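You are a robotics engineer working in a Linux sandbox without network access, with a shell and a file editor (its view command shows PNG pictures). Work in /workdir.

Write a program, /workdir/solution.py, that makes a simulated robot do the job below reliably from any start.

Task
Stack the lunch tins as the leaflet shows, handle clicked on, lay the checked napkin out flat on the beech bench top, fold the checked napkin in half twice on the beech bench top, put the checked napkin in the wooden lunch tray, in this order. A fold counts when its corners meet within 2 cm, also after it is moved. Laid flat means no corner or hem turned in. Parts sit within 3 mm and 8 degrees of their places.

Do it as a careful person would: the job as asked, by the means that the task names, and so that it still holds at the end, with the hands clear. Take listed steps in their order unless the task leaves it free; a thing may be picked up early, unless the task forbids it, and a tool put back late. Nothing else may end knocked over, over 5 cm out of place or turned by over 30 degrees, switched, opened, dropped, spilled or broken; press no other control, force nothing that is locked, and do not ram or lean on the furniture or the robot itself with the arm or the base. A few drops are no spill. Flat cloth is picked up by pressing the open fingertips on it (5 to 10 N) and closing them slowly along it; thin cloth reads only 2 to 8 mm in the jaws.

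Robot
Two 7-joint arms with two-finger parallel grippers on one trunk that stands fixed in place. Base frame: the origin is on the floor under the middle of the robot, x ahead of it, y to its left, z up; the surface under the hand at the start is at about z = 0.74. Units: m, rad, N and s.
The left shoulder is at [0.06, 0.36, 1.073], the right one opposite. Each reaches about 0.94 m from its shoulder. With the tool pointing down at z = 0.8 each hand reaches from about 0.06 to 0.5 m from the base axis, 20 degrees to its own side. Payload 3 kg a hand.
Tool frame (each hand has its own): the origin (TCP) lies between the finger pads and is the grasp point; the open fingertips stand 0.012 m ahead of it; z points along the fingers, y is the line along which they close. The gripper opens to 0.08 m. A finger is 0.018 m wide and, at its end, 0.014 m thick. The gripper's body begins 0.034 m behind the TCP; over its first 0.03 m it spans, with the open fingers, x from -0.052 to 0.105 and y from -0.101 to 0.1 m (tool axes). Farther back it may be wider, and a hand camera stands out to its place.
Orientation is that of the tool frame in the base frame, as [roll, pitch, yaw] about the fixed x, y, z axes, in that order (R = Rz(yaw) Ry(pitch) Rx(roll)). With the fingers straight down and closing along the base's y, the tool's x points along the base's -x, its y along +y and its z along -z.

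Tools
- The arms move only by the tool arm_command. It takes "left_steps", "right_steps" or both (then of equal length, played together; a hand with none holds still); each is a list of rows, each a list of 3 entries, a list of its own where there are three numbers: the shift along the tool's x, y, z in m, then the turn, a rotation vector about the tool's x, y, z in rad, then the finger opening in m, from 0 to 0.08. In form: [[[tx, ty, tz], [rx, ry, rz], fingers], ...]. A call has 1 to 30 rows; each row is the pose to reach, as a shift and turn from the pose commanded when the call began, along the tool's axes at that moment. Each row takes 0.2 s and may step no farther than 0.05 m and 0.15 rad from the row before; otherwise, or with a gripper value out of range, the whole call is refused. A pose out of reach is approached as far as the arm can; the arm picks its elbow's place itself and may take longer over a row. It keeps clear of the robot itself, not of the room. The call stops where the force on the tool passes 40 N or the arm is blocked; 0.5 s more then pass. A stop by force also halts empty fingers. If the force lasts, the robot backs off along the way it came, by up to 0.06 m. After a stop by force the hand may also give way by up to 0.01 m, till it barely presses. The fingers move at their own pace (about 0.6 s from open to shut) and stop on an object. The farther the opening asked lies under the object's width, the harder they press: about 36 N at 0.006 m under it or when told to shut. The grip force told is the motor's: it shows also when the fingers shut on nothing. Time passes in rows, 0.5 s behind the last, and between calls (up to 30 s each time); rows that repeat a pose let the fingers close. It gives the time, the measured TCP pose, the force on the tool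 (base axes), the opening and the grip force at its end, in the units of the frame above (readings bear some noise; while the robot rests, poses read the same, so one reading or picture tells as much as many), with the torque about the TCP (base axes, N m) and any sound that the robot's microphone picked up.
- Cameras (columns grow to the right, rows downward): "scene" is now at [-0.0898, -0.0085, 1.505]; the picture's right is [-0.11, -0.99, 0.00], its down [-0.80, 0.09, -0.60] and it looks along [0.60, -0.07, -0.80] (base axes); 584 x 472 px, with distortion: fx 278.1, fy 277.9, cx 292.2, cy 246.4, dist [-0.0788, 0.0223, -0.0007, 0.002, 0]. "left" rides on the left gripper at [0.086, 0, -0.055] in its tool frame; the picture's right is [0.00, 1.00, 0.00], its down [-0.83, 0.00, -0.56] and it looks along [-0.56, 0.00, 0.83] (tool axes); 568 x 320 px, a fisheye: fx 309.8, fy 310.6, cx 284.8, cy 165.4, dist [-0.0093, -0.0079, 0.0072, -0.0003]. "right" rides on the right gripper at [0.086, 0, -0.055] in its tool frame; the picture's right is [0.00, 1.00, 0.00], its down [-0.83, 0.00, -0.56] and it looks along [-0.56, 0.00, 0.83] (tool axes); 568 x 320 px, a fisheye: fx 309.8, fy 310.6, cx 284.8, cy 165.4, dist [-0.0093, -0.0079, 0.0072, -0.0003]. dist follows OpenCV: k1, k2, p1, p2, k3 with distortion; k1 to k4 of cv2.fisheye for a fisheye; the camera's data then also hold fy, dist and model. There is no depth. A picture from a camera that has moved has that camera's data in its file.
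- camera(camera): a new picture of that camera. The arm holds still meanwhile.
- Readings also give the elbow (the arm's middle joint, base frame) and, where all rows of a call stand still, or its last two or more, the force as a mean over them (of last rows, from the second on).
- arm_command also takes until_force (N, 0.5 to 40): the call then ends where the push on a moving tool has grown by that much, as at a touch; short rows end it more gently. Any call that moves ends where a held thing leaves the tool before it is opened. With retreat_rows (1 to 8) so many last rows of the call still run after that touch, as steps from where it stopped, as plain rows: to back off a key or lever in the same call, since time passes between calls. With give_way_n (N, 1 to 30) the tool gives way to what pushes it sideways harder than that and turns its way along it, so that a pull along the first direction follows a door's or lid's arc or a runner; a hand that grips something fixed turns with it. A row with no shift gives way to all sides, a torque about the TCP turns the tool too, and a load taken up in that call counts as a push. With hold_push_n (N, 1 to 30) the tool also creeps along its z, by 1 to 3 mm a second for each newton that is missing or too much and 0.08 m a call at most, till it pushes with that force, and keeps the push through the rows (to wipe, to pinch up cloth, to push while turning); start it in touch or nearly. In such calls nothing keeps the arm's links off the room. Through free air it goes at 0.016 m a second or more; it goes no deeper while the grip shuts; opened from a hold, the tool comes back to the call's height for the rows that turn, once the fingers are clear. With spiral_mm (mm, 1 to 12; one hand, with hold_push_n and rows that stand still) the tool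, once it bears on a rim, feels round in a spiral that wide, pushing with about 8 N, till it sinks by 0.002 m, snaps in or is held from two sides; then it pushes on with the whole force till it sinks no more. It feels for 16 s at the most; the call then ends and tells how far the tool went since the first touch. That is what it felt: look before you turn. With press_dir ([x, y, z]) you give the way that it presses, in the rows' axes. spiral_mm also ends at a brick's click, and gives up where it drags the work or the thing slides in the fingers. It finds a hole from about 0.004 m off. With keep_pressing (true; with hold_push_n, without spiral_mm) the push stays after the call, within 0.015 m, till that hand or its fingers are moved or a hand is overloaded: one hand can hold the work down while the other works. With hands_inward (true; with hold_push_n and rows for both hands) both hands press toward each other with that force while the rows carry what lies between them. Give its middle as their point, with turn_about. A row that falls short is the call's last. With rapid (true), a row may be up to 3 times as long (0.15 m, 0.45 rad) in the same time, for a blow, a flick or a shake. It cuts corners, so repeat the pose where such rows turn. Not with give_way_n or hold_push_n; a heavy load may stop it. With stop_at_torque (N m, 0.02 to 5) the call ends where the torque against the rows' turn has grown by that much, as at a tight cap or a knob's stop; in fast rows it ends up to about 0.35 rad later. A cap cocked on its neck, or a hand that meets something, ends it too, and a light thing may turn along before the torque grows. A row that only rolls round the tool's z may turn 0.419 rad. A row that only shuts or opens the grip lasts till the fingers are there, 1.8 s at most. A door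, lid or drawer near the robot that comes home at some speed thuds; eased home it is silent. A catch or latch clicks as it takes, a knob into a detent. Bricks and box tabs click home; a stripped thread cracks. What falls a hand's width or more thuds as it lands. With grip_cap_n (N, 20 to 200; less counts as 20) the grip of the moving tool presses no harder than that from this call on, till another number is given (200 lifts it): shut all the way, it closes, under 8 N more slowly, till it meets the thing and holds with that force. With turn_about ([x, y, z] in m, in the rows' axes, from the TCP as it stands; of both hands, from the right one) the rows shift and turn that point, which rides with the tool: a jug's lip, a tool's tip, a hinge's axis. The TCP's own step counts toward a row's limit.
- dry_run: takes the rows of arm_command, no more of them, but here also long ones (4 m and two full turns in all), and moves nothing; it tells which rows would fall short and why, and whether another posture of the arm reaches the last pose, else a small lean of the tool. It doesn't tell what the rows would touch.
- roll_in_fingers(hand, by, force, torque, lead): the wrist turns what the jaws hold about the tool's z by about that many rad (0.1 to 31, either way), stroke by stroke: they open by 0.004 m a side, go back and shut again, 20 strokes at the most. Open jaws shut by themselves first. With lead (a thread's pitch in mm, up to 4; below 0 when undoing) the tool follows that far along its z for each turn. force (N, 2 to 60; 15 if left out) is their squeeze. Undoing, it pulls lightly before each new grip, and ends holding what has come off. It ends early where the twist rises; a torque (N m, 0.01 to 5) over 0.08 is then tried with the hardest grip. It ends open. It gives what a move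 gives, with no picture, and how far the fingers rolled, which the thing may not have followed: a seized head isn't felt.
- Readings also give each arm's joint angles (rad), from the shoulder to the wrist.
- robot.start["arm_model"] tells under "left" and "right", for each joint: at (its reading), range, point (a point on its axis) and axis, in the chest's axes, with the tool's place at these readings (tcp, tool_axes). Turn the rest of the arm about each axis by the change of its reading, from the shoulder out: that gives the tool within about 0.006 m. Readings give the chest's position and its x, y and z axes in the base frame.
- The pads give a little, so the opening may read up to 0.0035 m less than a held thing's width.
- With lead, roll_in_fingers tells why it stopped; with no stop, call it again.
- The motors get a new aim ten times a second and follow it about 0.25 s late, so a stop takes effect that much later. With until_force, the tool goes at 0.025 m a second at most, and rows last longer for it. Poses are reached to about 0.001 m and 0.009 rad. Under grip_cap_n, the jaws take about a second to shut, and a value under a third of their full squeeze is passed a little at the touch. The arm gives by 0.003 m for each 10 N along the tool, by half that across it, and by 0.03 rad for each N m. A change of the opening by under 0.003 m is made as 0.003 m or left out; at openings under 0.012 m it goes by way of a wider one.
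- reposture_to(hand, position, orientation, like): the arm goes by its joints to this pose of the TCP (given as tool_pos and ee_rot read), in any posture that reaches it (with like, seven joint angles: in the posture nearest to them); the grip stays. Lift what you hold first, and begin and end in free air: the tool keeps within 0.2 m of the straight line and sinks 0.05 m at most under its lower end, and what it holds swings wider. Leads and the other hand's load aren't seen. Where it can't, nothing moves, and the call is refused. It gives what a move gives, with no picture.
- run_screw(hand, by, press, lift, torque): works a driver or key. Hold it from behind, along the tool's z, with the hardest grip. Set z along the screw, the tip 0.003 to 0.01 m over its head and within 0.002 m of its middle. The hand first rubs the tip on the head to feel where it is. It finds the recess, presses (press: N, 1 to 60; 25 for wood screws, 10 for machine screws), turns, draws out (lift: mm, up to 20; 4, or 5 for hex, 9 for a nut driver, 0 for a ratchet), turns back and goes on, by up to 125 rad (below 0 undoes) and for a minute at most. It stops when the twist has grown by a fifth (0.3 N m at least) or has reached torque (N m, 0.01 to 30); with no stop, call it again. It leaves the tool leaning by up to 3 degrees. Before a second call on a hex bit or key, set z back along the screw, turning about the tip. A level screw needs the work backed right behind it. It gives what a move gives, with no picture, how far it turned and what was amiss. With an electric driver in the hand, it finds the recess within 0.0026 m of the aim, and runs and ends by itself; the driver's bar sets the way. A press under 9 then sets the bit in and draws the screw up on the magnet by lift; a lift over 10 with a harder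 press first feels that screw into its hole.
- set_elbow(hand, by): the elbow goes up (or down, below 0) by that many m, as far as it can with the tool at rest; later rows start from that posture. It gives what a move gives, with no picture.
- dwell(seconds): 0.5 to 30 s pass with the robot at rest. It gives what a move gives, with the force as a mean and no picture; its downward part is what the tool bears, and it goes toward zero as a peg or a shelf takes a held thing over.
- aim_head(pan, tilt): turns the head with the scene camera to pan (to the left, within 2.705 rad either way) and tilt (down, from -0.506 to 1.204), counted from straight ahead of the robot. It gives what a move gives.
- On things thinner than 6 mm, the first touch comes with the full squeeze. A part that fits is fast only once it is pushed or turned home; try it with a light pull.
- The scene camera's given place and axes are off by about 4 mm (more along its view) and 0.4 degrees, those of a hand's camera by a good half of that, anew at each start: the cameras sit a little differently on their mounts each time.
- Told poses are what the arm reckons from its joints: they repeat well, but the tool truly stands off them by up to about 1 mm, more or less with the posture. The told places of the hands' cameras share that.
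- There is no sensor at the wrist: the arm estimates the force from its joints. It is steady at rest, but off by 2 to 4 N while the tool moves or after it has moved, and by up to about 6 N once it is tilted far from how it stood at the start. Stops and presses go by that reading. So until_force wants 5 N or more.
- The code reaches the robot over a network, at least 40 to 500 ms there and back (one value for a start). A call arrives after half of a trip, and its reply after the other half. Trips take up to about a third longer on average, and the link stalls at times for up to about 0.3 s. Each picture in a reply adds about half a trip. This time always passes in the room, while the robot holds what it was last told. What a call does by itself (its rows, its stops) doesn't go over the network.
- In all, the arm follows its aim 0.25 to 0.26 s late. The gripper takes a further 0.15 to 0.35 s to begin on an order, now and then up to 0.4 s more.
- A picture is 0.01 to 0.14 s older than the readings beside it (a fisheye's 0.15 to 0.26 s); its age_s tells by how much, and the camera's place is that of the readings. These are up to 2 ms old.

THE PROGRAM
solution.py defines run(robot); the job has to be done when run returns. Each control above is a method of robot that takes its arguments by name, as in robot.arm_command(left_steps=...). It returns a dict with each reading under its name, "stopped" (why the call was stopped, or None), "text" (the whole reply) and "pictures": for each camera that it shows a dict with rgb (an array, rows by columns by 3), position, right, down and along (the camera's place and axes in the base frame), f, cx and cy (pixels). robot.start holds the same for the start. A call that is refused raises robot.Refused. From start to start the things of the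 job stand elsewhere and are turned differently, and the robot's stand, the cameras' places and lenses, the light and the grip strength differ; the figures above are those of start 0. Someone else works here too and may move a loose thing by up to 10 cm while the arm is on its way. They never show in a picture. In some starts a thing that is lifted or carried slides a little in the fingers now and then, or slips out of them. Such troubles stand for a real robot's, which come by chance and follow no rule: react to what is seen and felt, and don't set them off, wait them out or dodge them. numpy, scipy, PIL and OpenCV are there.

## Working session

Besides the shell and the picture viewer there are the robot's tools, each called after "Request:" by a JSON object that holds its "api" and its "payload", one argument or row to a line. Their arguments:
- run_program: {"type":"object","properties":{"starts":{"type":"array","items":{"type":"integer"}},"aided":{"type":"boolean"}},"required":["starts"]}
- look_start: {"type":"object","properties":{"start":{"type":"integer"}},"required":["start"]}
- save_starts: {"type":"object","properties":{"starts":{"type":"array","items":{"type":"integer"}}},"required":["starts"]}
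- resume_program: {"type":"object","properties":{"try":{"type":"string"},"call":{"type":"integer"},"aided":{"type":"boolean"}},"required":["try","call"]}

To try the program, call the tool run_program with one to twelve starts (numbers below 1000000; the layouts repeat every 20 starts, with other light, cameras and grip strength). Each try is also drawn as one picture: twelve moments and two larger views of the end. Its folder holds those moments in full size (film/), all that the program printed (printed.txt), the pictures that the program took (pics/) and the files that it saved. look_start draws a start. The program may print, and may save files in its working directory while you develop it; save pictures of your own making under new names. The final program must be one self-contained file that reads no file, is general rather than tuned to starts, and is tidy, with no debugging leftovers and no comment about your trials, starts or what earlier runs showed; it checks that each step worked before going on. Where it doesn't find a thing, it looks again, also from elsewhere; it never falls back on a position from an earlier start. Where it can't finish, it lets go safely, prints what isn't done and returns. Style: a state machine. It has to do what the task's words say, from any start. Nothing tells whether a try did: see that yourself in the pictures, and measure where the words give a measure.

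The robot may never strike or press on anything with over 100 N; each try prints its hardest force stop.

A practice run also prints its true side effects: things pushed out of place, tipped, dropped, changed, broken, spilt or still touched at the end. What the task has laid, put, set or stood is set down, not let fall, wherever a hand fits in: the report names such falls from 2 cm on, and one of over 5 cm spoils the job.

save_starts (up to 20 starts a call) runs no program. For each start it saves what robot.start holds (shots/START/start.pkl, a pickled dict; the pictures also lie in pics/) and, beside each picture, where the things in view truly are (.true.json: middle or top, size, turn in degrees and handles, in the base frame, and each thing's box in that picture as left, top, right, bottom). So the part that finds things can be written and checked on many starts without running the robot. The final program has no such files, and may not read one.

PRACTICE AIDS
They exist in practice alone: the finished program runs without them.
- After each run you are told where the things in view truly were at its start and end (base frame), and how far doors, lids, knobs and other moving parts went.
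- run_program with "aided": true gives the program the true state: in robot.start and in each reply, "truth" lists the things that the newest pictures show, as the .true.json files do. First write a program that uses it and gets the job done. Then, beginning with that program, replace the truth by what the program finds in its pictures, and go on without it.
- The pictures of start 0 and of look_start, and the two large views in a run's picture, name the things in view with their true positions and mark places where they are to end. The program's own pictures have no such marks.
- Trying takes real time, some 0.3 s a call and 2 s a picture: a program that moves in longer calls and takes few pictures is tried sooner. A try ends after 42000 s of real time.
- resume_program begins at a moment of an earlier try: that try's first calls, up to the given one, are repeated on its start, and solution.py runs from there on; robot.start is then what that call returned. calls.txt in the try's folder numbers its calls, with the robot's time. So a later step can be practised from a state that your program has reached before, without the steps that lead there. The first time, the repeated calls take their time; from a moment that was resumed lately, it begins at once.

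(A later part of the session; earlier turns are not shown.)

```bash
cd /workdir/dev; sed -n 1,300p p7_napkin.py
```

```text
# ---------------------------------------------------------------- handling the napkin

ONE_LAYER = 0.0012
TWO_LAYERS = 0.00235
CLOSE_PITCH = 0.2
CLOSE_SPAN = 0.13
HALF = NAPKIN / 2
GATHER = 0.033
PACKET_GATHER = 0.037
PACKET_ROLL = 0.0018
RIDGE_OPENING = 0.045
RIDGE_SPAN = NAPKIN - 0.056


@dataclass(frozen=True)
class Lay:
    """A way to lay down cloth that hangs from both hands; side tells which way across their line they draw it."""
    middle: np.ndarray
    angle: float
    side: int
    span: float
    length: float
    pitch: float = 0.0
    extra: float = 0.05
    drop: float = 0.004
    floor: float = BENCH_Z
    twists: tuple = (0.0, 0.0)

    @property
    def way(self):
        return across(heading(self.angle)) * self.side

    @property
    def end(self):
        return self.middle + self.way * (self.length - GATHER) / 2

    def path(self):
        """How far behind its last place and how high the held edge is on its way down."""
        return ((self.length + self.extra, self.length + 0.027), (self.length - 0.02, self.length - 0.033),
                (0.035, 0.022 + self.drop), (0, self.drop))

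    def stations(self):
        """Poses of the hands from where the cloth hangs free to where it lies with its middle in place."""
        return [{hand: pose.within_reach(hand, min(0.08 + 2.5 * up, 0.6)) for hand, pose in pair(
            self.end - self.way * back, self.angle, self.span, self.floor + FINGERTIP + up, 0.0, self.pitch, self.twists).items()}
            for back, up in self.path()]

    def footprint(self, width):
        return rectangle(self.middle - self.way * self.extra / 2, self.angle, width, self.length + GATHER + self.extra)

    def corners(self, width, way):
        """The left and right corner of the laid cloth's edge that faces a way."""
        return edge_toward(rectangle(self.middle, self.angle, width, self.length + GATHER)[::6], way)


def edge_toward(quad, way):
    """The left and right corner of a four-sided figure's edge that faces a way."""
    ends = sorted(np.argsort(quad @ way)[2:], key=lambda k: -quad[k, 1])
    return [Corner(quad[k], unit(unit(quad[k - 1] - quad[k]) + unit(quad[k - 3] - quad[k])), np.pi / 2, 0) for k in ends]


class Napkin:
    """Lays the napkin out, folds it and puts it in the tray."""

    def __init__(self, arms, room):
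        self.arms, self.room = arms, room
        board_edge = room.board.rim()[:, 1].min()
        self.site = vec(max(0.565, room.near + 0.24), min(board_edge - 0.25, room.right + 0.52))
        self.last_seen = self.site
        self.rest = Pose(vec(0.45, self.site[1] + 0.45, 1.1), -0.5)
        self.trail_start = vec(max(0.42, room.near + 0.11), self.site[1] + 0.17)
        self.trail_way = unit(self.site + (0.08, -0.33) - self.trail_start)
        self.folds = self.quad = None
        self.berth = self.plan_berth()

    # ------------------------------------------------------------ looking

    def glance(self, hand, at, half, cell=0.0012):
        return Cloth(Plan(self.arms.look(hand), at, half, self.room.level(at) + 0.002, cell))

    def look(self, at=None, distance=0.58):
        """The whole napkin from above; if it is cut off or missing, from other places too."""
        places = [self.last_seen if at is None else at, self.site, self.room.tray.centre, self.site + (-0.15, 0.15),
                  self.site + (0.15, 0.0)]
        cloth = None
        for attempt in range(7):
            place = places.pop(0)
            views = (viewpoint(vec(place + (0.04 * distance, 0), BENCH_Z), distance, 0.0, slant)
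                     for slant in (0.1, 0.2, 0.0, 0.3, 0.4, -0.1, 0.5))
            view, _ = best(views, lambda pose: pose.reach("right"), 0.01)
            self.arms.travel({"right": view, "left": self.rest}, self.room, leeway=0.2)
            cloth = self.glance("right", place, 0.55 * distance, distance / 400)
            if cloth.area and (not cloth.cut.any() or attempt >= 2):
                self.last_seen = cloth.middle
                return cloth
            if cloth.area:
                places.insert(0, cloth.middle + (0.02 * attempt, 0))
            distance = min(distance * 1.25, 0.62)
            if not places:
                break
        raise Trouble("the napkin is not to be seen")

    def close_look(self, hand, corner):
        """A corner as the hand that hovers over it sees it, and the cloth round it."""
        cloth = self.glance(hand, corner.tip, 0.12, 0.0008)
        near = [k for k in cloth.corners if dist(k.tip, corner.tip) < 0.03]
        return min(near, key=lambda k: dist(k.tip, corner.tip), default=corner), cloth

    # ------------------------------------------------------------ taking and laying

    def holds(self, hand, least=ONE_LAYER):
        return self.arms.pose[hand].opening == 0 and least < self.arms.width(hand) < 0.03

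    def press(self, grips, inward=None, force=8):
        """Set the open fingertips on the cloth and shut them; with inward, the inner finger stays put."""
        arms = self.arms
        arms.follow({hand: [grip.shifted(z=0.011), grip] for hand, grip in grips.items()}, ease=3)
        rows = {hand: [grip] * 4 + [grip.but(opening=0.0)] for hand, grip in grips.items()}
        if inward is not None:
            shares = 0.2, 0.4, 0.6, 0.8, 1, 1, 1, 1, 1
            rows = {hand: [grip] * 4 + [grip.but(opening=grip.opening * (1 - shut)).shifted(*inward * grip.opening * moved / 2)
                                        for shut, moved in zip(shares, (0, *shares))] for hand, grip in grips.items()}
        arms.play(rows, hold_push_n=force, grip_cap_n=25)
        if max(arms.width(hand) for hand in grips) > 0.005:
            arms.play({hand: [arms.pose[hand].but(opening=0.0)] * 3 for hand in grips}, hold_push_n=force)

    def pinch(self, grips, inward=None, force=8):
        """Take cloth off the bench and lift it a little; across an edge, one hand shuts after the other."""
        arms = self.arms
        grips = {hand: grip.at_height(self.room.level(grip.point[:2]) + FINGERTIP + 0.0015 + 0.009 * np.hypot(*grip.lean))
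                 for hand, grip in grips.items()}
        arms.travel({hand: grip.shifted(z=0.085) for hand, grip in grips.items()}, self.room)
        arms.follow({hand: [grip.shifted(z=0.03)] for hand, grip in grips.items()})
        if inward is None or len(grips) == 1:
            self.press(grips, inward, force)
        else:
            self.press({"right": grips["right"]}, inward, force)
            slack = unit(grips["left"].point - grips["right"].point)[:2] * 0.004
            arms.play({"right": [arms.pose["right"].but(opening=0.0).shifted(*slack, 0.003)]})
            self.press({"left": grips["left"]}, inward, force)
        arms.play(arms.rows({hand: [arms.pose[hand].but(opening=0.0).shifted(z=z) for z in (0.015, 0.04)]
                             for hand in grips}, 0.13))
        return all(self.holds(hand) for hand in grips)

    def hem_grip(self, hand, spot, inward, yaw, gather=GATHER, thickness=0.0012):
        """A grip across an edge: one finger just outside it on the bench, the other on the cloth."""
        opening = gather + 0.011
        roll = -thickness / (opening + 0.009) * across(inward)
        return Pose(vec(spot + inward * (gather - opening / 2), self.room.level(spot) + FINGERTIP),
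                    nearest_angle(yaw, -SIDE[hand] * 1.2, 2 * np.pi), opening, roll)

    def tip_grip(self, hand, corner, side, upper=False):
        """A grip across one hem of a corner and the way it closes; for the upper layer alone, a leaned one beside it."""
        hem = corner.hem(side)
        inward = -side * across(hem)
        grip = self.hem_grip(hand, corner.tip + hem * 0.016, inward, bearing(hem))
        if upper:
            return Pose(grip.point + vec(hem * 0.006 + inward * 0.023, 0), grip.yaw, 0.036).pitched(CLOSE_PITCH), None
        return grip, inward

    def take_one_layer(self, hand, grip, inward):
        if self.pinch({hand: grip}, inward) and (inward is None or not self.holds(hand, TWO_LAYERS)):
            return True
        self.put_back([hand])
        return False

    def edge_grips(self, left, right, cloths=None):
        """Grips of both hands across the edge between two corners, the way they close, and the side the edge faces."""
        edge, length = unit(right.tip - left.tip), dist(right.tip, left.tip)
        side = np.sign(across(edge) @ (left.inward + right.inward))
        inward = across(edge) * side
        span, pitch, *fold = (length - 0.032, 0.0) if length > 0.25 else (CLOSE_SPAN, CLOSE_PITCH, PACKET_GATHER, PACKET_ROLL)
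        grips = {}
        for hand, pose in pair((left.tip + right.tip) / 2, bearing(-edge), span, 0).items():
            spot = cloths[hand].edge_at(pose.point[:2], inward) if cloths else None
            grips[hand] = self.hem_grip(hand, pose.point[:2] if spot is None else spot, inward, pose.yaw, *fold).pitched(pitch)
        return grips, inward, side

    def take_edge(self, left, right):
        """Both hands take an edge after a close look at its ends; gives the side it faces, or 0 if they missed."""
        grips = self.edge_grips(left, right)[0]
        apart = 0.05 * (dist(left.tip, right.tip) < 0.25)
        self.arms.travel({hand: grip.shifted(*-apart * heading(grip.yaw), 0.12) for hand, grip in grips.items()}, self.room)
        corners, cloths = zip(self.close_look("left", left), self.close_look("right", right))
        grips, inward, side = self.edge_grips(*corners, dict(zip(HANDS, cloths)))
        if self.pinch(grips, inward):
            return side
        self.put_back(HANDS)
        return 0

    def corner_grip(self, hand, corner, depth, opening):
        spot = corner.tip + corner.inward * depth
        return Pose(vec(spot, self.room.level(spot) + FINGERTIP), easy_yaw(hand, bearing(corner.inward)), opening)

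    def release(self, hands, outward=(0.0, 0.0)):
        """Open the hands, with the inner fingers staying put, and lift them."""
        arms = self.arms
        start = {hand: arms.pose[hand] for hand in hands}
        arms.play({hand: [pose.but(opening=0.034).shifted(*np.multiply(outward, by)) for by in (0, 0.008, 0.015)]
                   for hand, pose in start.items()})
        arms.follow({hand: [arms.pose[hand].shifted(z=z) for z in (0.03, 0.09)] for hand in hands}, leeway=0.2)

    def put_back(self, hands):
        """Set down what was only just lifted."""
        self.arms.follow({hand: [self.arms.pose[hand].shifted(z=-0.025)] for hand in hands}, ease=2)
        self.release(hands)

    def let_go(self):
        """After trouble: lower what is still held onto the free bench and open the hands."""
        arms = self.arms
        arms.pose = {hand: arms.measured(hand) for hand in HANDS}
        holding = [hand for hand in HANDS if self.holds(hand)]
        for hand in HANDS:
            if hand not in holding:
                pose = arms.pose[hand].but(opening=0.04)
                aside = Pose(vec(0.45, self.site[1] + 0.45 * SIDE[hand], 1.1), -0.5 * SIDE[hand])
                arms.go(hand, pose, pose.at_height(max(pose.point[2], 1.0)), aside, leeway=1)
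        if holding:
            shift = self.site - np.mean([arms.pose[hand].point[:2] for hand in holding], 0)
            high = {hand: arms.pose[hand].at_height(max(arms.pose[hand].point[2], 1.0)) for hand in holding}
            low = {hand: pose.shifted(*shift) for hand, pose in high.items()}
            arms.follow({hand: [high[hand], low[hand], low[hand].at_height(0.8)] for hand in holding}, leeway=1)
            self.release(holding)
        self.last_seen = self.site

    def ease(self, lay):
        stations = lay.stations()
        between = {hand: stations[2][hand].toward(stations[1][hand], 0.15) for hand in HANDS}
        return min(self.room.ease(poses) for poses in stations + [between]) + 0.005

    def plan_lay(self, wishes, width, leeway=0.3, step=0.02, then=lambda lay: 1):
        """The lay nearest to a wished one that suits both arms and what follows, with the cloth on the free bench."""
        def margin(lay):
            gap = self.room.floor_gap(lay.footprint(width))
            for test in (then, self.ease):
                gap = gap - 0.02 if gap < -0.02 else min(gap, test(lay))
            return gap

        changes = product(np.arange(-4, 5) * step, np.arange(-4, 5) * step, np.arange(-2, 3) * leeway / 2)
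        changes = sorted(changes, key=lambda c: np.hypot(c[0], c[1]) + 0.15 * abs(c[2]))
        lay, ease = best((replace(wish, middle=wish.middle + (x, y), angle=wish.angle + twist)
                          for x, y, twist in changes for wish in wishes), margin)
        log('  plan', lay.middle, np.degrees(lay.angle), lay.side, ease)
        return lay

    def hoist(self, lay):
        """Lift the cloth in both hands till it hangs, and bring it to where the lay begins."""
        arms = self.arms
        first = lay.stations()[0]
        left, right = (arms.pose[hand].point for hand in HANDS)
        middle, span = (left + right) / 2, dist(left, right)
        angle = nearest_angle(bearing(left - right), np.pi / 2, 2 * np.pi)
        twists = vec(arms.pose["left"].yaw + np.pi, arms.pose["right"].yaw) - angle
        goal = (first["left"].point + first["right"].point) / 2
        top = max(goal[2], middle[2])
        route = [{hand: arms.pose[hand].at_height(middle[2] + min(0.14, top - middle[2])) for hand in HANDS}]
        for share in (0.25, 0.5, 0.75):
            z = min(top, route[0]["left"].point[2] + 0.5 * share)
            poses = pair(middle[:2] + (goal - middle)[:2] * share, angle + (lay.angle - angle) * share,
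                         span + (lay.span - span) * share, z, 0.0, lay.pitch, twists + (lay.twists - twists) * share)
            route.append({hand: pose.within_reach(hand, 0.4) for hand, pose in poses.items()})
        self.draw(route + [first])

    def draw(self, stations, **options):
        self.arms.follow({hand: [poses[hand] for poses in stations] for hand in HANDS}, leeway=0.03, **options)
        if not all(self.holds(hand) for hand in HANDS):
            raise Trouble("the napkin slipped")

    def lay(self, lay, hands=HANDS):
        """Let the cloth hang, draw it down onto its place, and open the hands."""
        self.hoist(lay)
        self.draw(lay.stations()[1:], ease=3)
        self.release(hands, lay.way)
        self.last_seen = lay.middle

    def spread(self, side, span, twist=0.0):
        """Lay the napkin out from the two neighbouring corners in the hands."""
        angle = np.pi / 2 + np.clip(-0.1 - self.site[1], 0, 0.2)
        self.lay(self.plan_lay([Lay(self.site, angle, side, span, NAPKIN - GATHER, extra=0.06, drop=0.014, twists=(0, twist))], NAPKIN))

    # ------------------------------------------------------------ laying it flat

    def suits(self, hand, grip):
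        return self.room.ease({hand: grip}) > -0.01 and grip.point[0] > self.room.near + 0.03

    def take_first_corner(self, cloth):
        """The right hand takes a corner, or else any part; gives how its yaw differs from the corner's middle line."""
        corners = [k for k in cloth.corners if self.suits("right", self.corner_grip("right", k, 0.02, 0.05))]
        corners.sort(key=lambda k: 1.5 * k.tip[1] - k.grade)
        for corner, upper in product(corners[:2], (False, True)):
            self.arms.travel({"right": self.corner_grip("right", corner, 0.0, OPEN).shifted(z=0.15)}, self.room)
            corner, close = self.close_look("right", corner)
            grips = [(*self.tip_grip("right", corner, side, upper), side * np.pi / 4)
                     for side in close.sides(corner) if corner.grade > 0.3]
            grips.append((self.corner_grip("right", corner, 0.035, 0.055).pitched(CLOSE_PITCH), None, 0.0))
            grip, inward, twist = next((entry for entry in grips if self.suits("right", entry[0])), (None,) * 3)
            if grip and self.take_one_layer("right", grip, inward):
                return twist
```

```bash
cd /workdir/dev; sed -n 300,600p p7_napkin.py; cat p8_tray.py p9_job.py
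```

```text
                return twist
        for yaw in (0.0, 0.8, 1.6):
            grip = Pose(vec(self.look().middle, BENCH_Z + FINGERTIP), yaw, 0.05).pitched(CLOSE_PITCH)
            if self.suits("right", grip) and self.take_one_layer("right", grip, None):
                return 0.0
        raise Trouble("the napkin was not caught")

    def trail(self, twist, *steps):
        """The right hand carries the hanging napkin through places along and above the trail."""
        path = [Pose(vec(self.trail_start + self.trail_way * along, BENCH_Z + up), bearing(-self.trail_way) + twist, 0.0)
                for along, up in steps]
        self.arms.go("right", *(pose.within_reach("right") for pose in path), leeway=0.05)
        if not self.holds("right"):
            raise Trouble("the napkin slipped")

    def draw_out(self, twist):
        """Let the napkin hang from the right hand and draw it along the bench, so that its far corner comes last."""
        self.arms.go("right", self.arms.pose["right"].shifted(z=0.12), leeway=0.05)
        self.trail(twist, (0.08, 0.45), (0.0, 0.51), (0.07, 0.41), (0.25, 0.35), (0.46, 0.17), (0.53, 0.13))

    def draw_back(self, twist):
        """Lay it down the other way, so that the right hand can take the corner that comes last."""
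        self.arms.travel({"left": self.rest}, self.room, leeway=0.2)
        self.trail(twist, (0.45, 0.36), (0.33, 0.34), (0.15, 0.14), (0.05, 0.06))
        self.release(["right"])
        self.last_seen = self.site

    def take_far_end(self, least):
        """The left hand takes the trailing corner if that is far enough from the right one; gives its twist, or None."""
        way, held = self.trail_way, self.arms.pose["right"]
        near = self.trail_start + way * 0.14
        view = viewpoint(vec(near, BENCH_Z), 0.34, bearing(way), 0.45).within_reach("left")
        for attempt in range(3):
            self.arms.travel({"left": view}, self.room, leeway=0.1)
            cloth = self.glance("left", near, 0.24)
            if not len(cloth.outline):
                break
            tip = cloth.outline[np.argmin(cloth.outline @ way)]
            ends = [k for k in cloth.corners if (k.tip - tip) @ way < 0.025 and k.inward @ way > 0.5]
            end = max(ends, key=lambda k: k.grade, default=Corner(tip, way, np.pi / 2, 0))
            scoop = self.corner_grip("left", end, 0.03 + 0.003 * attempt, 0.065)
            grips = [(*self.tip_grip("left", end, side), side * np.pi / 4)
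                     for side in cloth.sides(end) if end.grade > 0.5 and not attempt] + [(scoop, None, 0.0)]
            (grip, inward, twist), ease = best(grips, lambda entry: self.room.ease({"left": entry[0], "right": held}), 0)
            log('  span', dist(scoop.point, held.point), end.grade, twist)
            if dist(scoop.point, held.point) < least or ease < -0.01:
                break
            if self.pinch({"left": grip}, inward):
                return twist
            self.release(["left"])
        return None

    def take_diagonal(self, cloth):
        """Get opposite corners into the hands; gives the twists of both."""
        for least in (0.38, 0.38, 0.35, 0.3):
            twist = self.take_first_corner(cloth)
            self.draw_out(twist)
            left_twist = self.take_far_end(least)
            if left_twist is not None:
                return left_twist, twist
            self.draw_back(twist)
            cloth = self.look()
        raise Trouble("no opposite corners were caught")

    def take_apex(self, lay):
        """The left hand takes the upper point of the triangle; gives the side to which its hem faces."""
        near = lay.middle - lay.way * 0.1
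        held = self.arms.pose["right"]
        view = viewpoint(vec(near, BENCH_Z), 0.3, bearing(held.point[:2] - near), 0.55).within_reach("left")
        for upper in (False, True, False, True):
            self.arms.travel({"left": view}, self.room, leeway=0.1)
            corners = self.glance("left", near, 0.2).corners
            if not corners:
                break
            apex = max(corners, key=lambda k: 0.05 * k.grade - k.tip @ lay.way)
            side = max((-1, 1), key=lambda s: apex.hem(s) @ (held.point[:2] - apex.tip))
            grip, inward = self.tip_grip("left", apex, side, upper)
            grip, ease = best([grip, grip.pitched(0.1 if upper else CLOSE_PITCH)],
                              lambda g: self.room.ease({"left": g, "right": held}))
            if ease < -0.01:
                break
            if self.take_one_layer("left", grip, inward):
                return -side
        raise Trouble("no second corner was caught")

    def open_up(self, cloth):
        """From a heap by way of a triangle to two neighbouring corners."""
        twists = self.take_diagonal(cloth)
        span = min(self.span() + 0.01, 0.435)
        wish = Lay(self.site + (0.006, 0), np.radians(80), -1, span, 0.235, CLOSE_PITCH, drop=0.031, twists=twists)
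        lay = self.plan_lay([wish], span - 0.05, 0.1)
        self.lay(lay, ["left"])
        side = self.take_apex(lay)
        self.spread(side, 0.31, twists[1] - side * np.pi / 4 if twists[1] else 0.0)

    def lay_again(self, cloth):
        """Lay the napkin anew from its neatest hem; tells whether one was within reach."""
        def margin(ends):
            grips = self.edge_grips(*ends)[0]
            left, right = (grips[hand].point[:2] for hand in HANDS)
            return min(self.room.ease(grips), left[1] - right[1] + 0.1, self.room.floor_gap(np.array([left, right])) - 0.02)

        for hem in cloth.hems():
            ends, ease = best((hem, hem[::-1]), margin, 1)
            if ease > -0.008:
                side = self.take_edge(*ends)
                if side:
                    self.spread(side, 0.316)
                return True
        return False

    def flatten(self):
        relays = 0
        for _ in range(9):
            cloth = self.look()
            match, lack = cloth.flatness()
            log('flat?', cloth.area / NAPKIN ** 2, match, lack, len(cloth.hems()))
            if match > 0.5 and lack < 0.013 + 0.001 * relays and cloth.area > 0.95 * NAPKIN ** 2:
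                return cloth
            if cloth.area > 0.62 * NAPKIN ** 2 and relays < 4 and self.lay_again(cloth):
                relays += 1
            else:
                relays = 0
                self.open_up(cloth)
        raise Trouble("the napkin does not lie flat")

    # ------------------------------------------------------------ folding

    def take_ridge(self, cloth, grips):
        """Pinch the cloth at the grips, moved after a close look onto the nearest border between its checks."""
        along = unit(grips["left"].point - grips["right"].point)[:2]
        way = across(along)
        self.arms.travel({hand: grip.shifted(*SIDE[hand] * along * 0.01, 0.1) for hand, grip in grips.items()}, self.room)
        spots = {hand: grip.point[:2] - SIDE[hand] * along * 0.025 for hand, grip in grips.items()}
        border = nearest_angle(0, np.angle(sum(np.exp(1j * cloth.phase(spot, way)) for spot in spots.values())))
        moved = {}
        for hand, spot in spots.items():
            close = self.glance(hand, grips[hand].point[:2], 0.09, 0.0008)
            beyond = nearest_angle(close.phase(spot, way) - border, 0, 2 * np.pi)
            log('  border', hand, nearest_angle(cloth.phase(spot, way) - border, 0, 2 * np.pi) / np.pi * CHECK * 1000, beyond / np.pi * CHECK * 1000, [round((p - grips[hand].point[:2]) @ along * SIDE[hand] * 1000) for p in [close.edge_at(grips[hand].point[:2], -SIDE[hand] * along, 0.045)] if p is not None])
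            moved[hand] = grips[hand].shifted(*-way * CHECK * beyond / np.pi)
        if not self.pinch(moved, force=10):
            self.put_back(HANDS)
            raise Trouble("the napkin's middle was not caught")

    def fold_once(self, cloth):
        """Pinch a ridge along the middle, lift it so that the halves hang together, and lay them down."""
        def ridge(quad):
            depths = np.array([0.03, NAPKIN - 0.03]) / NAPKIN
            a, b = (cloth.halfway(*(quad[:2] + (quad[:1:-1] - quad[:2]) * depth)) for depth in depths)
            a, b = (crossing((a, unit(b - a)), fit_line(hem)) for hem in (quad[:2], quad[2:]))
            return pair((a + b) / 2, nearest_angle(bearing(b - a), np.pi / 2), dist(a, b) - 0.05, BENCH_Z + FINGERTIP, RIDGE_OPENING)

        def next_grips(lay):
            return self.room.ease(self.crosswise(lay.middle - lay.way * HALF / 2, lay.way))

        ridges = sorted((ridge(np.roll(cloth.quad(), k, 0)) for k in (0, 1)), key=lambda grips: -np.sin(grips["right"].yaw))
        wishes = [Lay(self.site, np.radians(angle), side, RIDGE_SPAN, 0.155, extra=0.07) for angle in (150, 30) for side in (1, -1)]
        lay = self.plan_lay(wishes, NAPKIN, 0.2, then=next_grips)
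        self.take_ridge(cloth, best(ridges, self.room.ease, 0)[0])
        self.lay(lay)
        self.folds = [lay.way]
        return self.folded(NAPKIN, HALF)

    def folded(self, length, width):
        """The folded napkin from above; it has to be neat and of that size."""
        cloth = self.look(distance=0.22 + 0.75 * length)
        quad = cloth.quad()
        if quad is not None:
            if dist(quad[0], quad[1]) < dist(quad[1], quad[2]):
                quad = np.roll(quad, 1, 0)
            excess = np.linalg.norm(quad - np.roll(quad, -1, 0), axis=1) - (length, width, length, width)
            log('folded', np.int32(excess * 1000), cloth.area / (length * width))
            if -0.03 < excess.min() and excess.max() < 0.04 and cloth.area > 0.8 * length * width:
                self.quad = quad
                return cloth
        raise Trouble("the fold is not neat")

    @staticmethod
    def crosswise(hem, to_spine):
        """Grips across the once folded napkin; the hand at its open edge stands upright, so that it gathers both layers."""
        angle = nearest_angle(bearing(to_spine), np.pi / 2)
        at_spine = "left" if heading(angle) @ to_spine > 0 else "right"
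        grips = pair(hem + to_spine * 0.0845, angle, 0.147, BENCH_Z + FINGERTIP, RIDGE_OPENING)
        return {**grips, at_spine: grips[at_spine].pitched(0.3)}

    def plan_packet(self, sides, to_left, length=0.143):
        """Where to lay the twice folded napkin, so that both its folds can be taken with the tray alongside."""
        later = replace(self.room, tray=self.berth)

        def beside_tray(lay):
            edges = (self.edge_grips(*lay.corners(HALF, way))[0] for way in (lay.way, to_left * heading(lay.angle)))
            return min(self.berth.gap(rectangle(lay.middle, lay.angle, HALF, HALF)).min() - 0.005, *map(later.ease, edges))

        wishes = [Lay(self.site + (-0.02, 0.08), np.radians(angle), side, self.span(), length, CLOSE_PITCH, 0.1)
                  for angle in (130, 40) for side in sides]
        return self.plan_lay(wishes, HALF, 0.15, 0.025, beside_tray)

    def span(self):
        return dist(*(self.arms.pose[hand].point for hand in HANDS))

    def hands_along(self, way):
        """1 if the left hand stands farther that way than the right, else -1."""
        return np.sign((self.arms.pose["left"].point - self.arms.pose["right"].point)[:2] @ way)

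    def lay_packet(self, lay, held, to_left):
        """Lay down the twice folded napkin that hangs by one of its folds, and note where both folds then face."""
        self.lay(lay)
        self.folds = [lay.way if fold == held else to_left * heading(lay.angle) for fold in (0, 1)]
        self.part_hands()
        self.folded(HALF, HALF)

    def fold_twice(self, cloth):
        """The same across the middle of the strip."""
        spine, hem = sorted((self.quad[:2], self.quad[:1:-1]), key=lambda edge: -edge.mean(0) @ self.folds[0])
        to_hem = across(unit(spine[1] - spine[0]))
        to_hem *= -np.sign(to_hem @ self.folds[0])
        middle = cloth.halfway(*(0.8 * spine + 0.2 * hem))
        self.take_ridge(cloth, self.crosswise(crossing((middle, to_hem), fit_line(hem)), -to_hem))
        to_left = self.hands_along(-to_hem)
        self.lay_packet(self.plan_packet((-1, 1), to_left, 0.153), 1, to_left)

    def take_fold(self, fold):
        """Both hands take the napkin by its first (0) or second (1) fold; gives the side that this faces."""
        for _ in range(3):
            side = self.take_edge(*edge_toward(self.quad, self.folds[fold]))
            if side:
                return side, self.hands_along(self.folds[1 - fold])
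            self.part_hands()
            self.folded(HALF, HALF)
        raise Trouble("the folded napkin was not caught")

    def even_out(self, fold):
        """Let the twice folded napkin hang by a fold, so that its layers fall into place, and lay it down again."""
        side, to_left = self.take_fold(fold)
        self.lay_packet(self.plan_packet([side], to_left), fold, to_left)

    def part_hands(self):
        apart = unit(self.arms.pose["left"].point - self.arms.pose["right"].point)[:2] * 0.04
        raised = {hand: self.arms.pose[hand].shifted(z=0.1) for hand in HANDS}
        self.arms.follow({hand: [pose, pose.shifted(*SIDE[hand] * apart, 0.02)] for hand, pose in raised.items()}, leeway=0.2)

    # ------------------------------------------------------------ into the tray

    @staticmethod
    def tray_lay(tray):
        """A lay that draws the napkin's lower end in over the rim."""
        return Lay(tray.centre, tray.yaw + np.pi / 2, -1, CLOSE_SPAN, 0.14, CLOSE_PITCH, 0.09, floor=TRAY_FLOOR + 0.002)

    def plan_berth(self):
        """The place farthest to the right where both hands reach into the tray."""
        def margin(tray):
            gap = self.room.floor_gap(tray.rim(), tray=False) + 0.012
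            return gap - 0.02 if gap < 0 else min(gap, self.ease(self.tray_lay(tray)))

        places = product(np.arange(-0.4, -0.2, 0.015), np.arange(0.44, 0.57, 0.015), (0.0, 0.2))
        berth, ease = best((Square(vec(x, y), yaw, TRAY_HALF) for y, x, yaw in places), margin, 0.01)
        log('  berth', berth.centre, berth.yaw, ease)
        return berth

    def put_in_tray(self, fold):
        self.last_seen = self.quad.mean(0)
        self.folded(HALF, HALF)
        side, to_left = self.take_fold(fold)
        self.lay_packet(self.tray_lay(self.room.tray), fold, to_left)

    def check_in_tray(self):
        self.last_seen = self.room.tray.centre
        self.folded(HALF, HALF)
        if self.room.tray.gap(self.quad).max() > 0:
            raise Trouble("the napkin is not inside the tray")


# ---------------------------------------------------------------- moving the tray

ASIDE = {hand: Pose(vec(0.45, 0.5 * SIDE[hand], 1.15), -0.5 * SIDE[hand]) for hand in HANDS}


def step_aside(arms):
    """Both hands up and out of the head's view."""
    arms.follow({hand: [arms.pose[hand].at_height(max(arms.pose[hand].point[2], 1.0)), ASIDE[hand]] for hand in HANDS}, leeway=1)


class Tray:
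    """Slides the tray over the bench with the right hand on its far wall."""

    def __init__(self, arms, room):
        self.arms, self.room = arms, room
        self.home = None
        self.parking = Square(vec(room.near + 0.185, room.right + 0.14), 0.0, TRAY_HALF)

    def locate(self):
        room = self.room
        for distance in (0.4, 0.48, 0.4):
            view = viewpoint(vec(room.tray.centre + (0.015, 0), BENCH_Z), distance, 0.0, 0.13).within_reach("right")
            self.arms.travel({"right": view}, room, leeway=0.2)
            tray = find_tray(self.arms.look("right"), room.tray.centre, 0.13)
            if tray:
                room.tray = tray
                return
            step_aside(self.arms)
            room.tray = (find_room(self.arms.look("scene")) or room).tray
        raise Trouble("the tray is not to be seen")

    @staticmethod
    def grip(tray, opening, up=0.0):
        return Pose(vec(tray.centre + heading(tray.yaw) * 0.1225, TRAY_TOP + 0.002 + up), tray.yaw + np.pi / 2, opening)

    def take(self):
        arms = self.arms
        for _ in range(3):
            self.locate()
            tray = self.room.tray
            arms.travel({"right": self.grip(tray, 0.03, 0.08)}, self.room)
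            arms.go("right", self.grip(tray, 0.03, 0.018))
            if not arms.play(arms.rows({"right": [self.grip(tray, 0.03)]}, 0.05), until_force=9):
                arms.play({"right": [self.grip(tray, 0.0)]}, grip_cap_n=40)
                if 0.0025 < arms.width("right") < 0.012:
                    self.home = self.home or tray
                    return
            self.let_go()
        raise Trouble("the tray was not caught")

    def let_go(self):
        pose = self.arms.measured("right").but(opening=0.02)
        self.arms.go("right", pose, pose, pose, pose.shifted(z=0.08), leeway=1)

    def slide(self, goal):
        """Along the bench's near side, round the things farther back."""
        self.take()
        start = self.room.tray
        nearer, farther = sorted((start, goal), key=lambda tray: tray.centre[0])
        corner = replace(farther, centre=vec(nearer.centre[0], farther.centre[1]))
        try:
            self.arms.go("right", self.grip(corner, 0.0), self.grip(goal, 0.0), speed=0.15)
            if self.arms.width("right") < 0.0025:
                raise Trouble("the tray slipped")
            self.room.tray = goal
        finally:
            self.let_go()

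    def stands_at(self, place):
        tray = self.room.tray
        return dist(tray.centre, place.centre) < 0.025 and abs(nearest_angle(tray.yaw - place.yaw, 0, np.pi / 2)) < 0.15


# ---------------------------------------------------------------- the job

class Job:
    """The state machine: each state is a method that does one step, checks it, and names the next state."""

    TRIES = {"look_round": 4, "stack_tins": 24, "flatten": 12}
    CLOTH_STEPS = "flatten", "fold_once", "fold_twice", "fill_tray", "check"
    TASKS = ("the tins are not stacked with the handle clicked on", "the napkin is not laid out flat",
             "the napkin is not folded twice", "the napkin is not in the tray", "the tray is not back in its place")

    def __init__(self, robot):
        self.robot, self.arms = robot, Arms(robot)
        self.room = self.tins = self.tray = self.napkin = self.cloth = None
        self.visits = {}
        self.done = 0

    def look_round(self):
        self.robot.aim_head(pan=(0.0, -0.15, 0.15, 0.0)[self.visits["look_round"] - 1], tilt=0.9)
        step_aside(self.arms)
        self.room = find_room(self.arms.look("scene"))
        if not self.room:
            return "look_round"
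        self.tins, self.tray = Tins(self.arms, self.room), Tray(self.arms, self.room)
        return "stack_tins"

    def stack_tins(self):
        self.tins.survey()
        if PARTS[self.tins.top] is not GRIP:
            self.tins.add()
            return "stack_tins"
        self.done = 1
        self.napkin = Napkin(self.arms, self.room)
        return "park_tray"

    def park_tray(self):
        self.arms.travel({"left": self.napkin.rest}, self.room, leeway=0.2)
        self.tray.locate()
        if self.tray.home is None or not self.tray.stands_at(self.tray.parking):
            self.tray.slide(self.tray.parking)
        return "flatten"

    def flatten(self):
        self.done = 1
        self.cloth = self.napkin.flatten()
        self.done = 2
        return "fold_once"

    def fold_once(self):
        self.cloth = self.napkin.fold_once(self.cloth)
        return "fold_twice"

    def fold_twice(self):
        self.napkin.fold_twice(self.cloth)
        self.done = 3
        return "fetch_tray"

    def fetch_tray(self):
        self.tray.slide(self.napkin.berth)
        return "fill_tray"

    def fill_tray(self):
        self.napkin.put_in_tray(1)
        self.done = 4
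        return "return_tray"

    def return_tray(self):
        self.tray.slide(self.tray.home)
        self.tray.locate()
        return "check" if self.tray.stands_at(self.tray.home) else "return_tray"

    def check(self):
        self.napkin.check_in_tray()
        self.done = 5
        return "finish"

    def recover(self, state):
        """Free the hands after a step that did not work."""
        if state == "stack_tins" and self.tins.carrying:
            self.tins.set_down()
        if state in self.CLOTH_STEPS:
            self.napkin.let_go()

    def finish(self):
        if self.tray and self.tray.home and not self.tray.stands_at(self.tray.home):
            step_aside(self.arms)
            self.tray.slide(self.tray.home)
        step_aside(self.arms)

    def attempt(self, action, *arguments):
        """Do something again till nothing stops it, three times at the most."""
        for _ in range(3):
            with suppress(Trouble, self.robot.Refused):
                return action(*arguments)

    def run(self):
        state = "look_round"
        while state != "finish":
            self.visits[state] = self.visits.get(state, 0) + 1
            if self.visits[state] > self.TRIES.get(state, 14):
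                break
            try:
                log('##', state, self.arms.reading["t"])
                state = getattr(self, state)()
            except (Trouble, self.robot.Refused) as trouble:
                print(f"{state}: {str(trouble)[:70]}")
                log('TROUBLE', str(trouble)[:100], [l[:150] for l in self.arms.reading['text'].split('\n') if 'reach' in l])
                self.attempt(self.recover, state)
                if state in self.CLOTH_STEPS:
                    state = "park_tray"
        self.attempt(self.finish)
        print("done" if self.done == len(self.TASKS) else "not done: " + "; ".join(self.TASKS[self.done:]))


def run(robot):
    Job(robot).run()
```

```bash
cd /workdir/dev; cat dbg.py x_room.py x_34.py x_37.py lg.sh ed.py build.sh
```

```text
# ---- development only
import os, pickle
START=int(os.getcwd().split('start')[-1].split('_')[0]) if 'start' in os.getcwd().split('/')[-1] else 0
def log(*a):
    with open('log.txt','a') as f: print(*[np.round(x,4).tolist() if isinstance(x,(np.ndarray,float)) else x for x in a],file=f)
LIMIT=[1e9]
class Quit(Exception): pass
class Spy:
    def __init__(s,robot):
        s.r=robot; s.start=robot.start; s.Refused=robot.Refused; s.last=robot.start; s.n=0; s.truth={t['name']:t for t in robot.start.get('truth',[])}; s.calls=0; s.cloth=0
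    def __getattr__(s,name):
        def call(**k):
            if s.last.get('t',0)>LIMIT[0]: print('time limit'); raise Quit()
            r=getattr(s.r,name)(**k); s.calls+=1
            if 'hold_push_n' in k and s.cloth: log('   [%d t=%.0f] press'%(s.calls,r['t']),[(h[0],round(r[h+'_gripper_width']*1000,1),round(r[h+'_tool_pos'][2]*1000-740,1),round(r[h+'_wrist_force'][2])) for h in HANDS if h+'_steps' in k])
            if 't' in r: s.last=r
            if r.get('stopped'): log('   [%d t=%.1f] %s'%(s.calls,s.last['t'],r['stopped'][:90]))
            if name=='camera':
                import inspect
                fn=[f.function for f in inspect.stack()[1:6] if not f.function.startswith(('look','<','view','glance'))][0]
                for t in r.get('truth',[]): s.truth[t['name']]=t
                d=dict(r); d['readings']={a:b for a,b in s.last.items() if a not in('pictures','truth')}
                pickle.dump(d,open('%03d_%s.pkl'%(s.calls,fn),'wb'))
                t=next((t for t in r.get('truth',[]) if 'napkin' in t['name']),None)
                if t and s.cloth:
                    c=np.array(t['own_corners']); 
                    line='%s open %.2f top %.3f'%(fn,t['lies_open'],t['top_z'])+' '+str(np.int32(c*1000-[0,0,741]).tolist()).replace(' ','')
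                    d=sorted(dist(a,b) for a,b in combinations(c,2))
                    if t['lies_open']<0.56: line+=' S%d'%(d[-1]*1000) if d[-1]<0.12 else ' P%d,%d'%(d[0]*1000,d[1]*1000)
                    if line!=getattr(s,'line',0): log('   [%d t=%.1f] '%(s.calls,s.last['t'])+line)
                    s.line=line
            return r
        return call
ROOM=Room(0.2080,-0.6400,Square(vec(0.4080,0.3640),0.044,0.160),Square(vec(0.3760,-0.3560),-0.087,0.125),np.array([[0.584, -0.5, 0.018, 0.771], [0.584, -0.428, 0.018, 0.771], [0.608, -0.476, 0.018, 0.775], [0.632, -0.524, 0.018, 0.775], [0.632, -0.452, 0.018, 0.775], [0.656, -0.5, 0.018, 0.775], [0.656, -0.428, 0.018, 0.775], [0.68, -0.452, 0.018, 0.775], [0.704, -0.452, 0.018, 0.775], [0.728, -0.452, 0.018, 0.775], [0.656, 0.508, 0.018, 0.771], [0.68, 0.388, 0.018, 0.782], [0.68, 0.46, 0.018, 0.799], [0.704, 0.22, 0.018, 0.766], [0.704, 0.292, 0.018, 0.782], [0.704, 0.364, 0.018, 0.805], [0.704, 0.436, 0.018, 0.827], [0.704, 0.508, 0.018, 0.838], [0.728, 0.148, 0.018, 0.777], [0.728, 0.22, 0.018, 0.799], [0.728, 0.292, 0.018, 0.816], [0.728, 0.364, 0.018, 0.838], [0.728, 0.436, 0.018, 0.861], [0.728, 0.508, 0.018, 0.872], [0.752, 0.124, 0.018, 0.805], [0.752, 0.196, 0.018, 0.827], [0.752, 0.268, 0.018, 0.844], [0.752, 0.388, 0.018, 0.883], [0.752, 0.46, 0.018, 0.9], [0.752, 0.532, 0.018, 0.855], [0.776, 0.148, 0.018, 0.844], [0.776, 0.22, 0.018, 0.866], [0.776, 0.292, 0.018, 0.883], [0.776, 0.412, 0.018, 0.922], [0.776, 0.484, 0.018, 0.939], [0.8, 0.1, 0.018, 0.861], [0.8, 0.172, 0.018, 0.889], [0.8, 0.244, 0.018, 0.906], [0.8, 0.316, 0.018, 0.928], [0.8, 0.388, 0.018, 0.95], [0.8, 0.46, 0.018, 0.967], [0.8, 0.532, 0.018, 0.922], [0.824, 0.172, 0.018, 0.922], [0.824, 0.244, 0.018, 0.939], [0.824, 0.316, 0.018, 0.962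], [0.824, 0.388, 0.018, 0.984], [0.824, 0.46, 0.018, 1.001], [0.824, 0.532, 0.018, 0.956], [0.848, 0.172, 0.018, 0.956], [0.848, 0.244, 0.018, 0.973], [0.848, 0.316, 0.018, 0.995], [0.848, 0.388, 0.018, 1.01], [0.848, 0.46, 0.018, 1.01], [0.872, 0.148, 0.018, 0.978], [0.872, 0.22, 0.018, 1.001], [0.872, 0.292, 0.018, 1.01], [0.872, 0.364, 0.018, 0.978], [0.896, 0.148, 0.018, 1.01], [0.896, 0.22, 0.018, 1.01], [0.336, 0.334, 0.008, 0.914], [0.342, 0.222, 0.008, 0.914], [0.339, 0.278, 0.048, 0.917]]))
class TNapkin(Napkin):
    def hoist(s,lay):
        super().hoist(lay)
        if lay.length<0.2: s.hung()
    def hung(s): s.arms.look('scene')
Napkin0=Napkin; Napkin=TNapkin
class TJob(Job):
    def park_tray(s):
        s.robot.cloth=1; return super().park_tray()
def run(robot):
    LIMIT[0]=600
    try: TJob(Spy(robot)).run()
    except Quit: pass
def run(robot):
    r=Spy(robot); arms=Arms(r); room=ROOM
    k=Napkin(arms,room); tray=Tray(arms,room); room.tray=tray.parking
    k.folds=[across(heading(np.radians(150)))]; k.last_seen=vec(.565,-.12)
    cloth=k.folded(NAPKIN,HALF)
    spine, hem = sorted((k.quad + np.roll(k.quad, -1, 0))[::2] / 2, key=lambda middle: -middle @ k.folds[0])
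    n=unit(spine-hem); al=across(n); grips=k.crosswise(hem,n); H,S=sorted(HANDS,key=lambda h:dist(grips[h].point[:2],hem))
    arms.go(S,ASIDE[S],leeway=1)
    C=lambda:np.array(r.truth['checked napkin']['own_corners'])[:,:2]
    for at,lap,force,slow in TRIALS:
        g=grips[H].shifted(*al*at*CHECK)
        arms.travel({H:g.shifted(z=0.07)},room)
        close=k.glance(H,g.point[:2],0.09,0.0007); c0=C()
        e=[close.edge_at(g.point[:2]+al*by,n,0.045) for by in (-.03,.03)]
        if any(x is None for x in e): log('no edge'); continue
        g=g.but(point=vec(np.mean(e,0)+n*(lap/1000-0.009),0.755))
        arms.go(H,g.shifted(z=0.03)); arms.go(H,g.shifted(z=0.011),g,ease=3)
        shut=[g.but(opening=o) for o in np.arange(0.042,0.011,-0.003)] if slow else []
        arms.play({H:[g]*5+shut+[g.but(opening=0.0)]},hold_push_n=force,grip_cap_n=25 if force<15 else 45)
        p=arms.pose[H]; z=arms.measured(H).point[2]; f=arms.force(H)[2]; w=arms.width(H)
        arms.play({H:[p.at_height(0.756),p.at_height(0.772)]},grip_cap_n=25)
        arms.look(H); c1=C()
        log('at',at,'lap',lap,'F',force,'slow',slow,'z %.1f f %.0f w %.1f %.1f'%(z*1000-752.5,f,w*1000,arms.width(H)*1000),np.int32((c1-c0)@al*1000).tolist(),'edge',np.int32([(x-hem)@n*1000 for x in e]).tolist(),'lift',arms.measured(H).point[2])
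        p=p.at_height(0.755); arms.play({H:[p.shifted(z=0.008),p.shifted(z=0.002),p]})
        arms.play({H:[p]*3+[p.but(opening=0.045)]},hold_push_n=force,grip_cap_n=45)
TRIALS=[(0,18,10,0),(5,18,10,1),(-5,18,10,0),(0,11,28,0),(5,18,28,0),(-5,18,10,1),(0,11,10,1),(5,11,10,0),(-5,18,28,1),(0,18,28,0)]
#!/bin/bash
r=$1; shift
for s in "$@"; do echo "== $s"; cat /workdir/runs/${r}_start$s/log.txt | grep -v -E "${SKIP:-refine|strips|apex ease}" | sed -e 's/^ *//' -e 's/ t=\([0-9]*\)\.[0-9]\]/ \1]/' -e "s/[()']//g" -e 's/, /,/g' -e 's/ top 0\./ ^/' | cut -c1-${W:-150}; done
import re
class Ed:
    def __init__(s,f): s.f='/workdir/dev/'+f; s.s=open(s.f).read()
    def sub(s,a,b,n=1):
        assert s.s.count(a)==n,(s.s.count(a),a); s.s=s.s.replace(a,b); return s
    def method(s,name,new):
        m=re.search(r'(    @(staticmethod|property)\n)?    def %s\(.*?(?=\n    (def |@|# ---)|\n\n(def |class |# ---|@)|\Z)'%name,s.s,re.S)
        s.s=s.s[:m.start()]+(new.strip('\n')+'\n' if new else '')+s.s[m.end()+(not new):]; return s
    def func(s,name,new):
        m=re.search(r'^def %s\(.*?(?=\n\n(def |class |# ---|@)|\Z)'%name,s.s,re.S|re.M)
        s.s=s.s[:m.start()]+new.strip('\n')+'\n'+s.s[m.end():]; return s
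    def save(s): open(s.f,'w').write(s.s)
#!/bin/bash
# build.sh extra files...  -> solution.py
cd /workdir/dev; cat p[0-9]*.py "$@" > ../solution.py; python3 -m py_compile ../solution.py && wc -l ../solution.py
```

```bash
cd /workdir; cat runs/038_*/log.txt | cut -c1-170 | grep -v press; ls runs/034_start*/*take_diagonal.pkl; cat dev/tl.py dev/t_crop.py dev/t_far.py
```

```text
  berth [0.485, -0.31] 0.0 0.0111
folded [0, 1, 2, -8] 0.9873
at 0 lap 18 F 10 slow 0 z 1.4 f 10 w 3.6 3.2 [-18, -19, 21, 25] edge [-3, -3] lift 0.7713
at 5 lap 18 F 10 slow 1 z 1.4 f 9 w 2.9 2.9 [-21, -23, 19, 20] edge [-5, -4] lift 0.7693
   [27 t=167.9] stopped in row 2 (left hand): the held thing left the tool; the commanded pose is now the 
at -5 lap 18 F 10 slow 0 z 1.4 f 10 w 0.0 0.0 [0, 1, 9, 11] edge [-15, -14] lift 0.7718
at 0 lap 11 F 28 slow 0 z 1.5 f 28 w 2.2 1.8 [-6, -4, 15, 20] edge [-14, -8] lift 0.7702
at 5 lap 18 F 28 slow 0 z 1.5 f 27 w 2.2 2.2 [-22, -9, 0, 9] edge [-12, -14] lift 0.767
at -5 lap 18 F 10 slow 1 z 1.6 f 10 w 1.4 1.4 [1, 0, 0, 23] edge [-24, -20] lift 0.7713
at 0 lap 11 F 10 slow 1 z 1.2 f 9 w 1.8 1.8 [-10, 0, 16, 16] edge [-24, -20] lift 0.7711
at 5 lap 11 F 10 slow 0 z 1.6 f 10 w 2.9 2.9 [-17, -16, 14, 25] edge [-22, -26] lift 0.7707
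no edge
at 0 lap 18 F 28 slow 0 z 1.5 f 28 w 3.2 2.9 [-29, -34, 2, 16] edge [-33, -16] lift 0.7677
runs/034_start10/109_take_diagonal.pkl
runs/034_start10/126_take_diagonal.pkl
runs/034_start10/228_take_diagonal.pkl
runs/034_start12/121_take_diagonal.pkl
runs/034_start12/138_take_diagonal.pkl
runs/034_start12/239_take_diagonal.pkl
runs/034_start12/267_take_diagonal.pkl
runs/034_start13/107_take_diagonal.pkl
runs/034_start13/136_take_diagonal.pkl
runs/034_start13/154_take_diagonal.pkl
runs/034_start13/183_take_diagonal.pkl
runs/034_start13/210_take_diagonal.pkl
runs/034_start13/270_take_diagonal.pkl
runs/034_start13/297_take_diagonal.pkl
runs/034_start15/264_take_diagonal.pkl
runs/034_start15/281_take_diagonal.pkl
runs/034_start16/259_take_diagonal.pkl
runs/034_start19/201_take_diagonal.pkl
runs/034_start19/218_take_diagonal.pkl
runs/034_start19/246_take_diagonal.pkl
runs/034_start5/176_take_diagonal.pkl
runs/034_start5/193_take_diagonal.pkl
runs/034_start9/095_take_diagonal.pkl
runs/034_start9/123_take_diagonal.pkl
runs/034_start9/173_take_diagonal.pkl
import sys,pickle,glob,os
src=''.join(open('/workdir/dev/'+f).read() for f in sorted(os.listdir('/workdir/dev')) if f.startswith('p') and f[1].isdigit())
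def log(*a): print(np.round(a[-1],2),end=' ')
exec(compile(src,'parts','exec'))
def load(f):
    r=pickle.load(open(f,'rb')); cam,pic=next(iter(r['pictures'].items())); v=View(pic)
    if cam!='scene' and 'readings' in r:
        q=r['readings']; v.hide_fingers(np.array(q[cam+'_tool_pos']),Rotation.from_euler('xyz',q[cam+'_ee_rot']).as_matrix(),q[cam+'_gripper_width'])
    return v,r
def truth(r,key):
    return next((t for t in r.get('truth',[]) if key in t['name']),None)
def canvas(P,sc=1):
    im=P.rgb[::-1,::-1,::-1].astype(np.uint8).copy(); im[~P.seen[::-1,::-1]]//=3
    im=cv2.resize(im,None,fx=sc,fy=sc); n=P.rgb.shape[0]
    return im,lambda xy:np.int32(np.round((n-1-(np.asarray(xy)[...,:2]-P.origin)[...,::-1]/P.cell+0.5)*sc-0.5))
def sheet(ims,cols,out='/workdir/dev/a.png'):
    H=max(i.shape[0] for i in ims); W=max(i.shape[1] for i in ims)
    ims=[cv2.copyMakeBorder(i,0,H-i.shape[0],0,W-i.shape[1],0) for i in ims]
    while len(ims)%cols: ims.append(ims[0]*0)
    cv2.imwrite(out,np.vstack([np.hstack(ims[i:i+cols]) for i in range(0,len(ims),cols)]))
def draw_cloth(f,half=0.25,cell=0.0015,sc=1):
    v,r=load(f); t=truth(r,'napkin'); c=t['centre'] if t else v.place+v.axes[2]*(0.74-v.place[2])/v.axes[2][2]
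    P=Plan(v,c,half,0.742,cell); C=Cloth(P); im,px=canvas(P,sc)
    if len(C.outline): cv2.polylines(im,[px(C.outline)],True,(255,0,0))
    for p,q in C.hems(): cv2.line(im,px(p.tip+p.inward*.02),px(q.tip+q.inward*.02),(0,255,255),2)
    for k in C.corners:
        cv2.line(im,px(k.tip),px(k.tip+k.inward*0.03),(0,160,0),2); cv2.putText(im,'%d/%.0f'%(k.match*100,k.grade*100),px(k.tip-k.inward*0.015)-[20,0],0,.4,(0,0,0))
    fl=C.flatness()
    t=truth(r,'napkin')
    if t:
        for q in t['own_corners']: cv2.circle(im,px(q),3,(255,0,255),-1 if q[2]<0.746 else 1)
    cv2.putText(im,f.split('start')[-1][:-4]+' %.2f f%.2f g%.0f T%.2f'%(C.area/NAPKIN**2,fl[0],fl[1]*1000,t['lies_open'] if t else 0),(3,12),0,.45,(0,255,0))
    return im
def crop(f,key='napkin',half=90,size=334):
    v,r=load(f); t=truth(r,key); cx,cy=np.int32(v.project(t['centre'])) if t else (292,200)
    im=cv2.copyMakeBorder(v.rgb[...,::-1],half,half,half,half,0)[cy:cy+2*half,cx:cx+2*half]
    im=cv2.resize(im,(size,size),interpolation=cv2.INTER_CUBIC); cv2.putText(im,f.split('start')[-1][:-4],(3,12),0,.45,(0,255,0)); return im
def overlay(v,items,box=None,sc=3):
    im=cv2.resize(v.rgb[...,::-1],None,fx=sc,fy=sc,interpolation=cv2.INTER_CUBIC); allp=[]
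    for shape,fr in items:
        pts,ways=fr.place(shape[:,:3]),shape[:,3:6]@fr.axes.T
        sides=np.cross(ways,pts-v.place); sides/=np.linalg.norm(sides,axis=1,keepdims=True); st=(sides@fr.axes[:,2:])**2; sides*=np.sqrt(shape[:,6:7]**2*(1-st)+shape[:,7:]**2*st)/2
        for e in (pts+sides,pts-sides):
            for p in (v.project(e)+0.5)*sc-0.5: cv2.circle(im,np.int32(p*16),16,(0,255,0),-1,cv2.LINE_AA,4); allp.append(p)
    lo=np.int32(np.clip(np.min(allp,0)-15,0,None)); hi=np.int32(np.max(allp,0)+15)
    return np.ascontiguousarray(im[lo[1]:hi[1],lo[0]:hi[0]][::-1,::-1])
def true_frame(r,key,z=None):
    t=truth(r,key); return upright(t['centre'][:2],t['foot_top_z'][1] if z is None else z,np.radians(t['yaw']))
def diff(a,b):
    return np.round((a.point-b.point)*1000,1).tolist(),np.round(np.degrees(Rotation.from_matrix(a.axes@b.axes.T).as_rotvec()),1).tolist()
STAND=(0.02,0.02,0.003,1e-5,1e-5,0.2); HELD=(0.005,0.005,0.005,0.05,0.05,0.05)
from tl import *
# usage: t_crop.py cols scale x0 x1 y0 y1 files(pkl): crops of upright hand pictures
ims=[]; x0,x1,y0,y1=map(int,sys.argv[3:7])
for f in sys.argv[7:]:
    v,r=load(f); im=(v.rgb[::-1,::-1,::-1] if v.fisheye else v.rgb[...,::-1])[y0:y1,x0:x1]
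    im=cv2.resize(im,None,fx=float(sys.argv[2]),fy=float(sys.argv[2]),interpolation=cv2.INTER_CUBIC); cv2.putText(im,f.split('start')[-1][:-4],(3,14),0,.5,(0,255,0)); ims.append(im)
sheet(ims,int(sys.argv[1]))
from tl import *
import re
for s in sys.argv[2:]:
    d='/workdir/runs/%s_start%s/'%(sys.argv[1],s); L=open(d+'log.txt').read(); out=[]
    for f in sorted(glob.glob(d+'*take_far_end.pkl')):
        r=pickle.load(open(f,'rb')); n=int(f.split('/')[-1][:3])
        t=next((t for t in r['truth'] if 'napkin' in t['name']),None)
        if not t: continue
        c=np.array(t['own_corners']); p=np.array(r['readings']['right_tool_pos'])
        m=re.search(r'\[%d t=[^\n]*\n *span ([0-9.]+) ([-0-9.]+)'%n,L)
        dd=np.linalg.norm(c-p,axis=1)
        out.append('%d:%s %s w%.1f'%(n,np.int32(np.sort(dd)*1000).tolist(),(m.group(1)[2:5]+'/'+m.group(2)[:4]) if m else '-',r['readings']['right_gripper_width']*1000))
    print(s,' | '.join(out).replace(', ',','))
```

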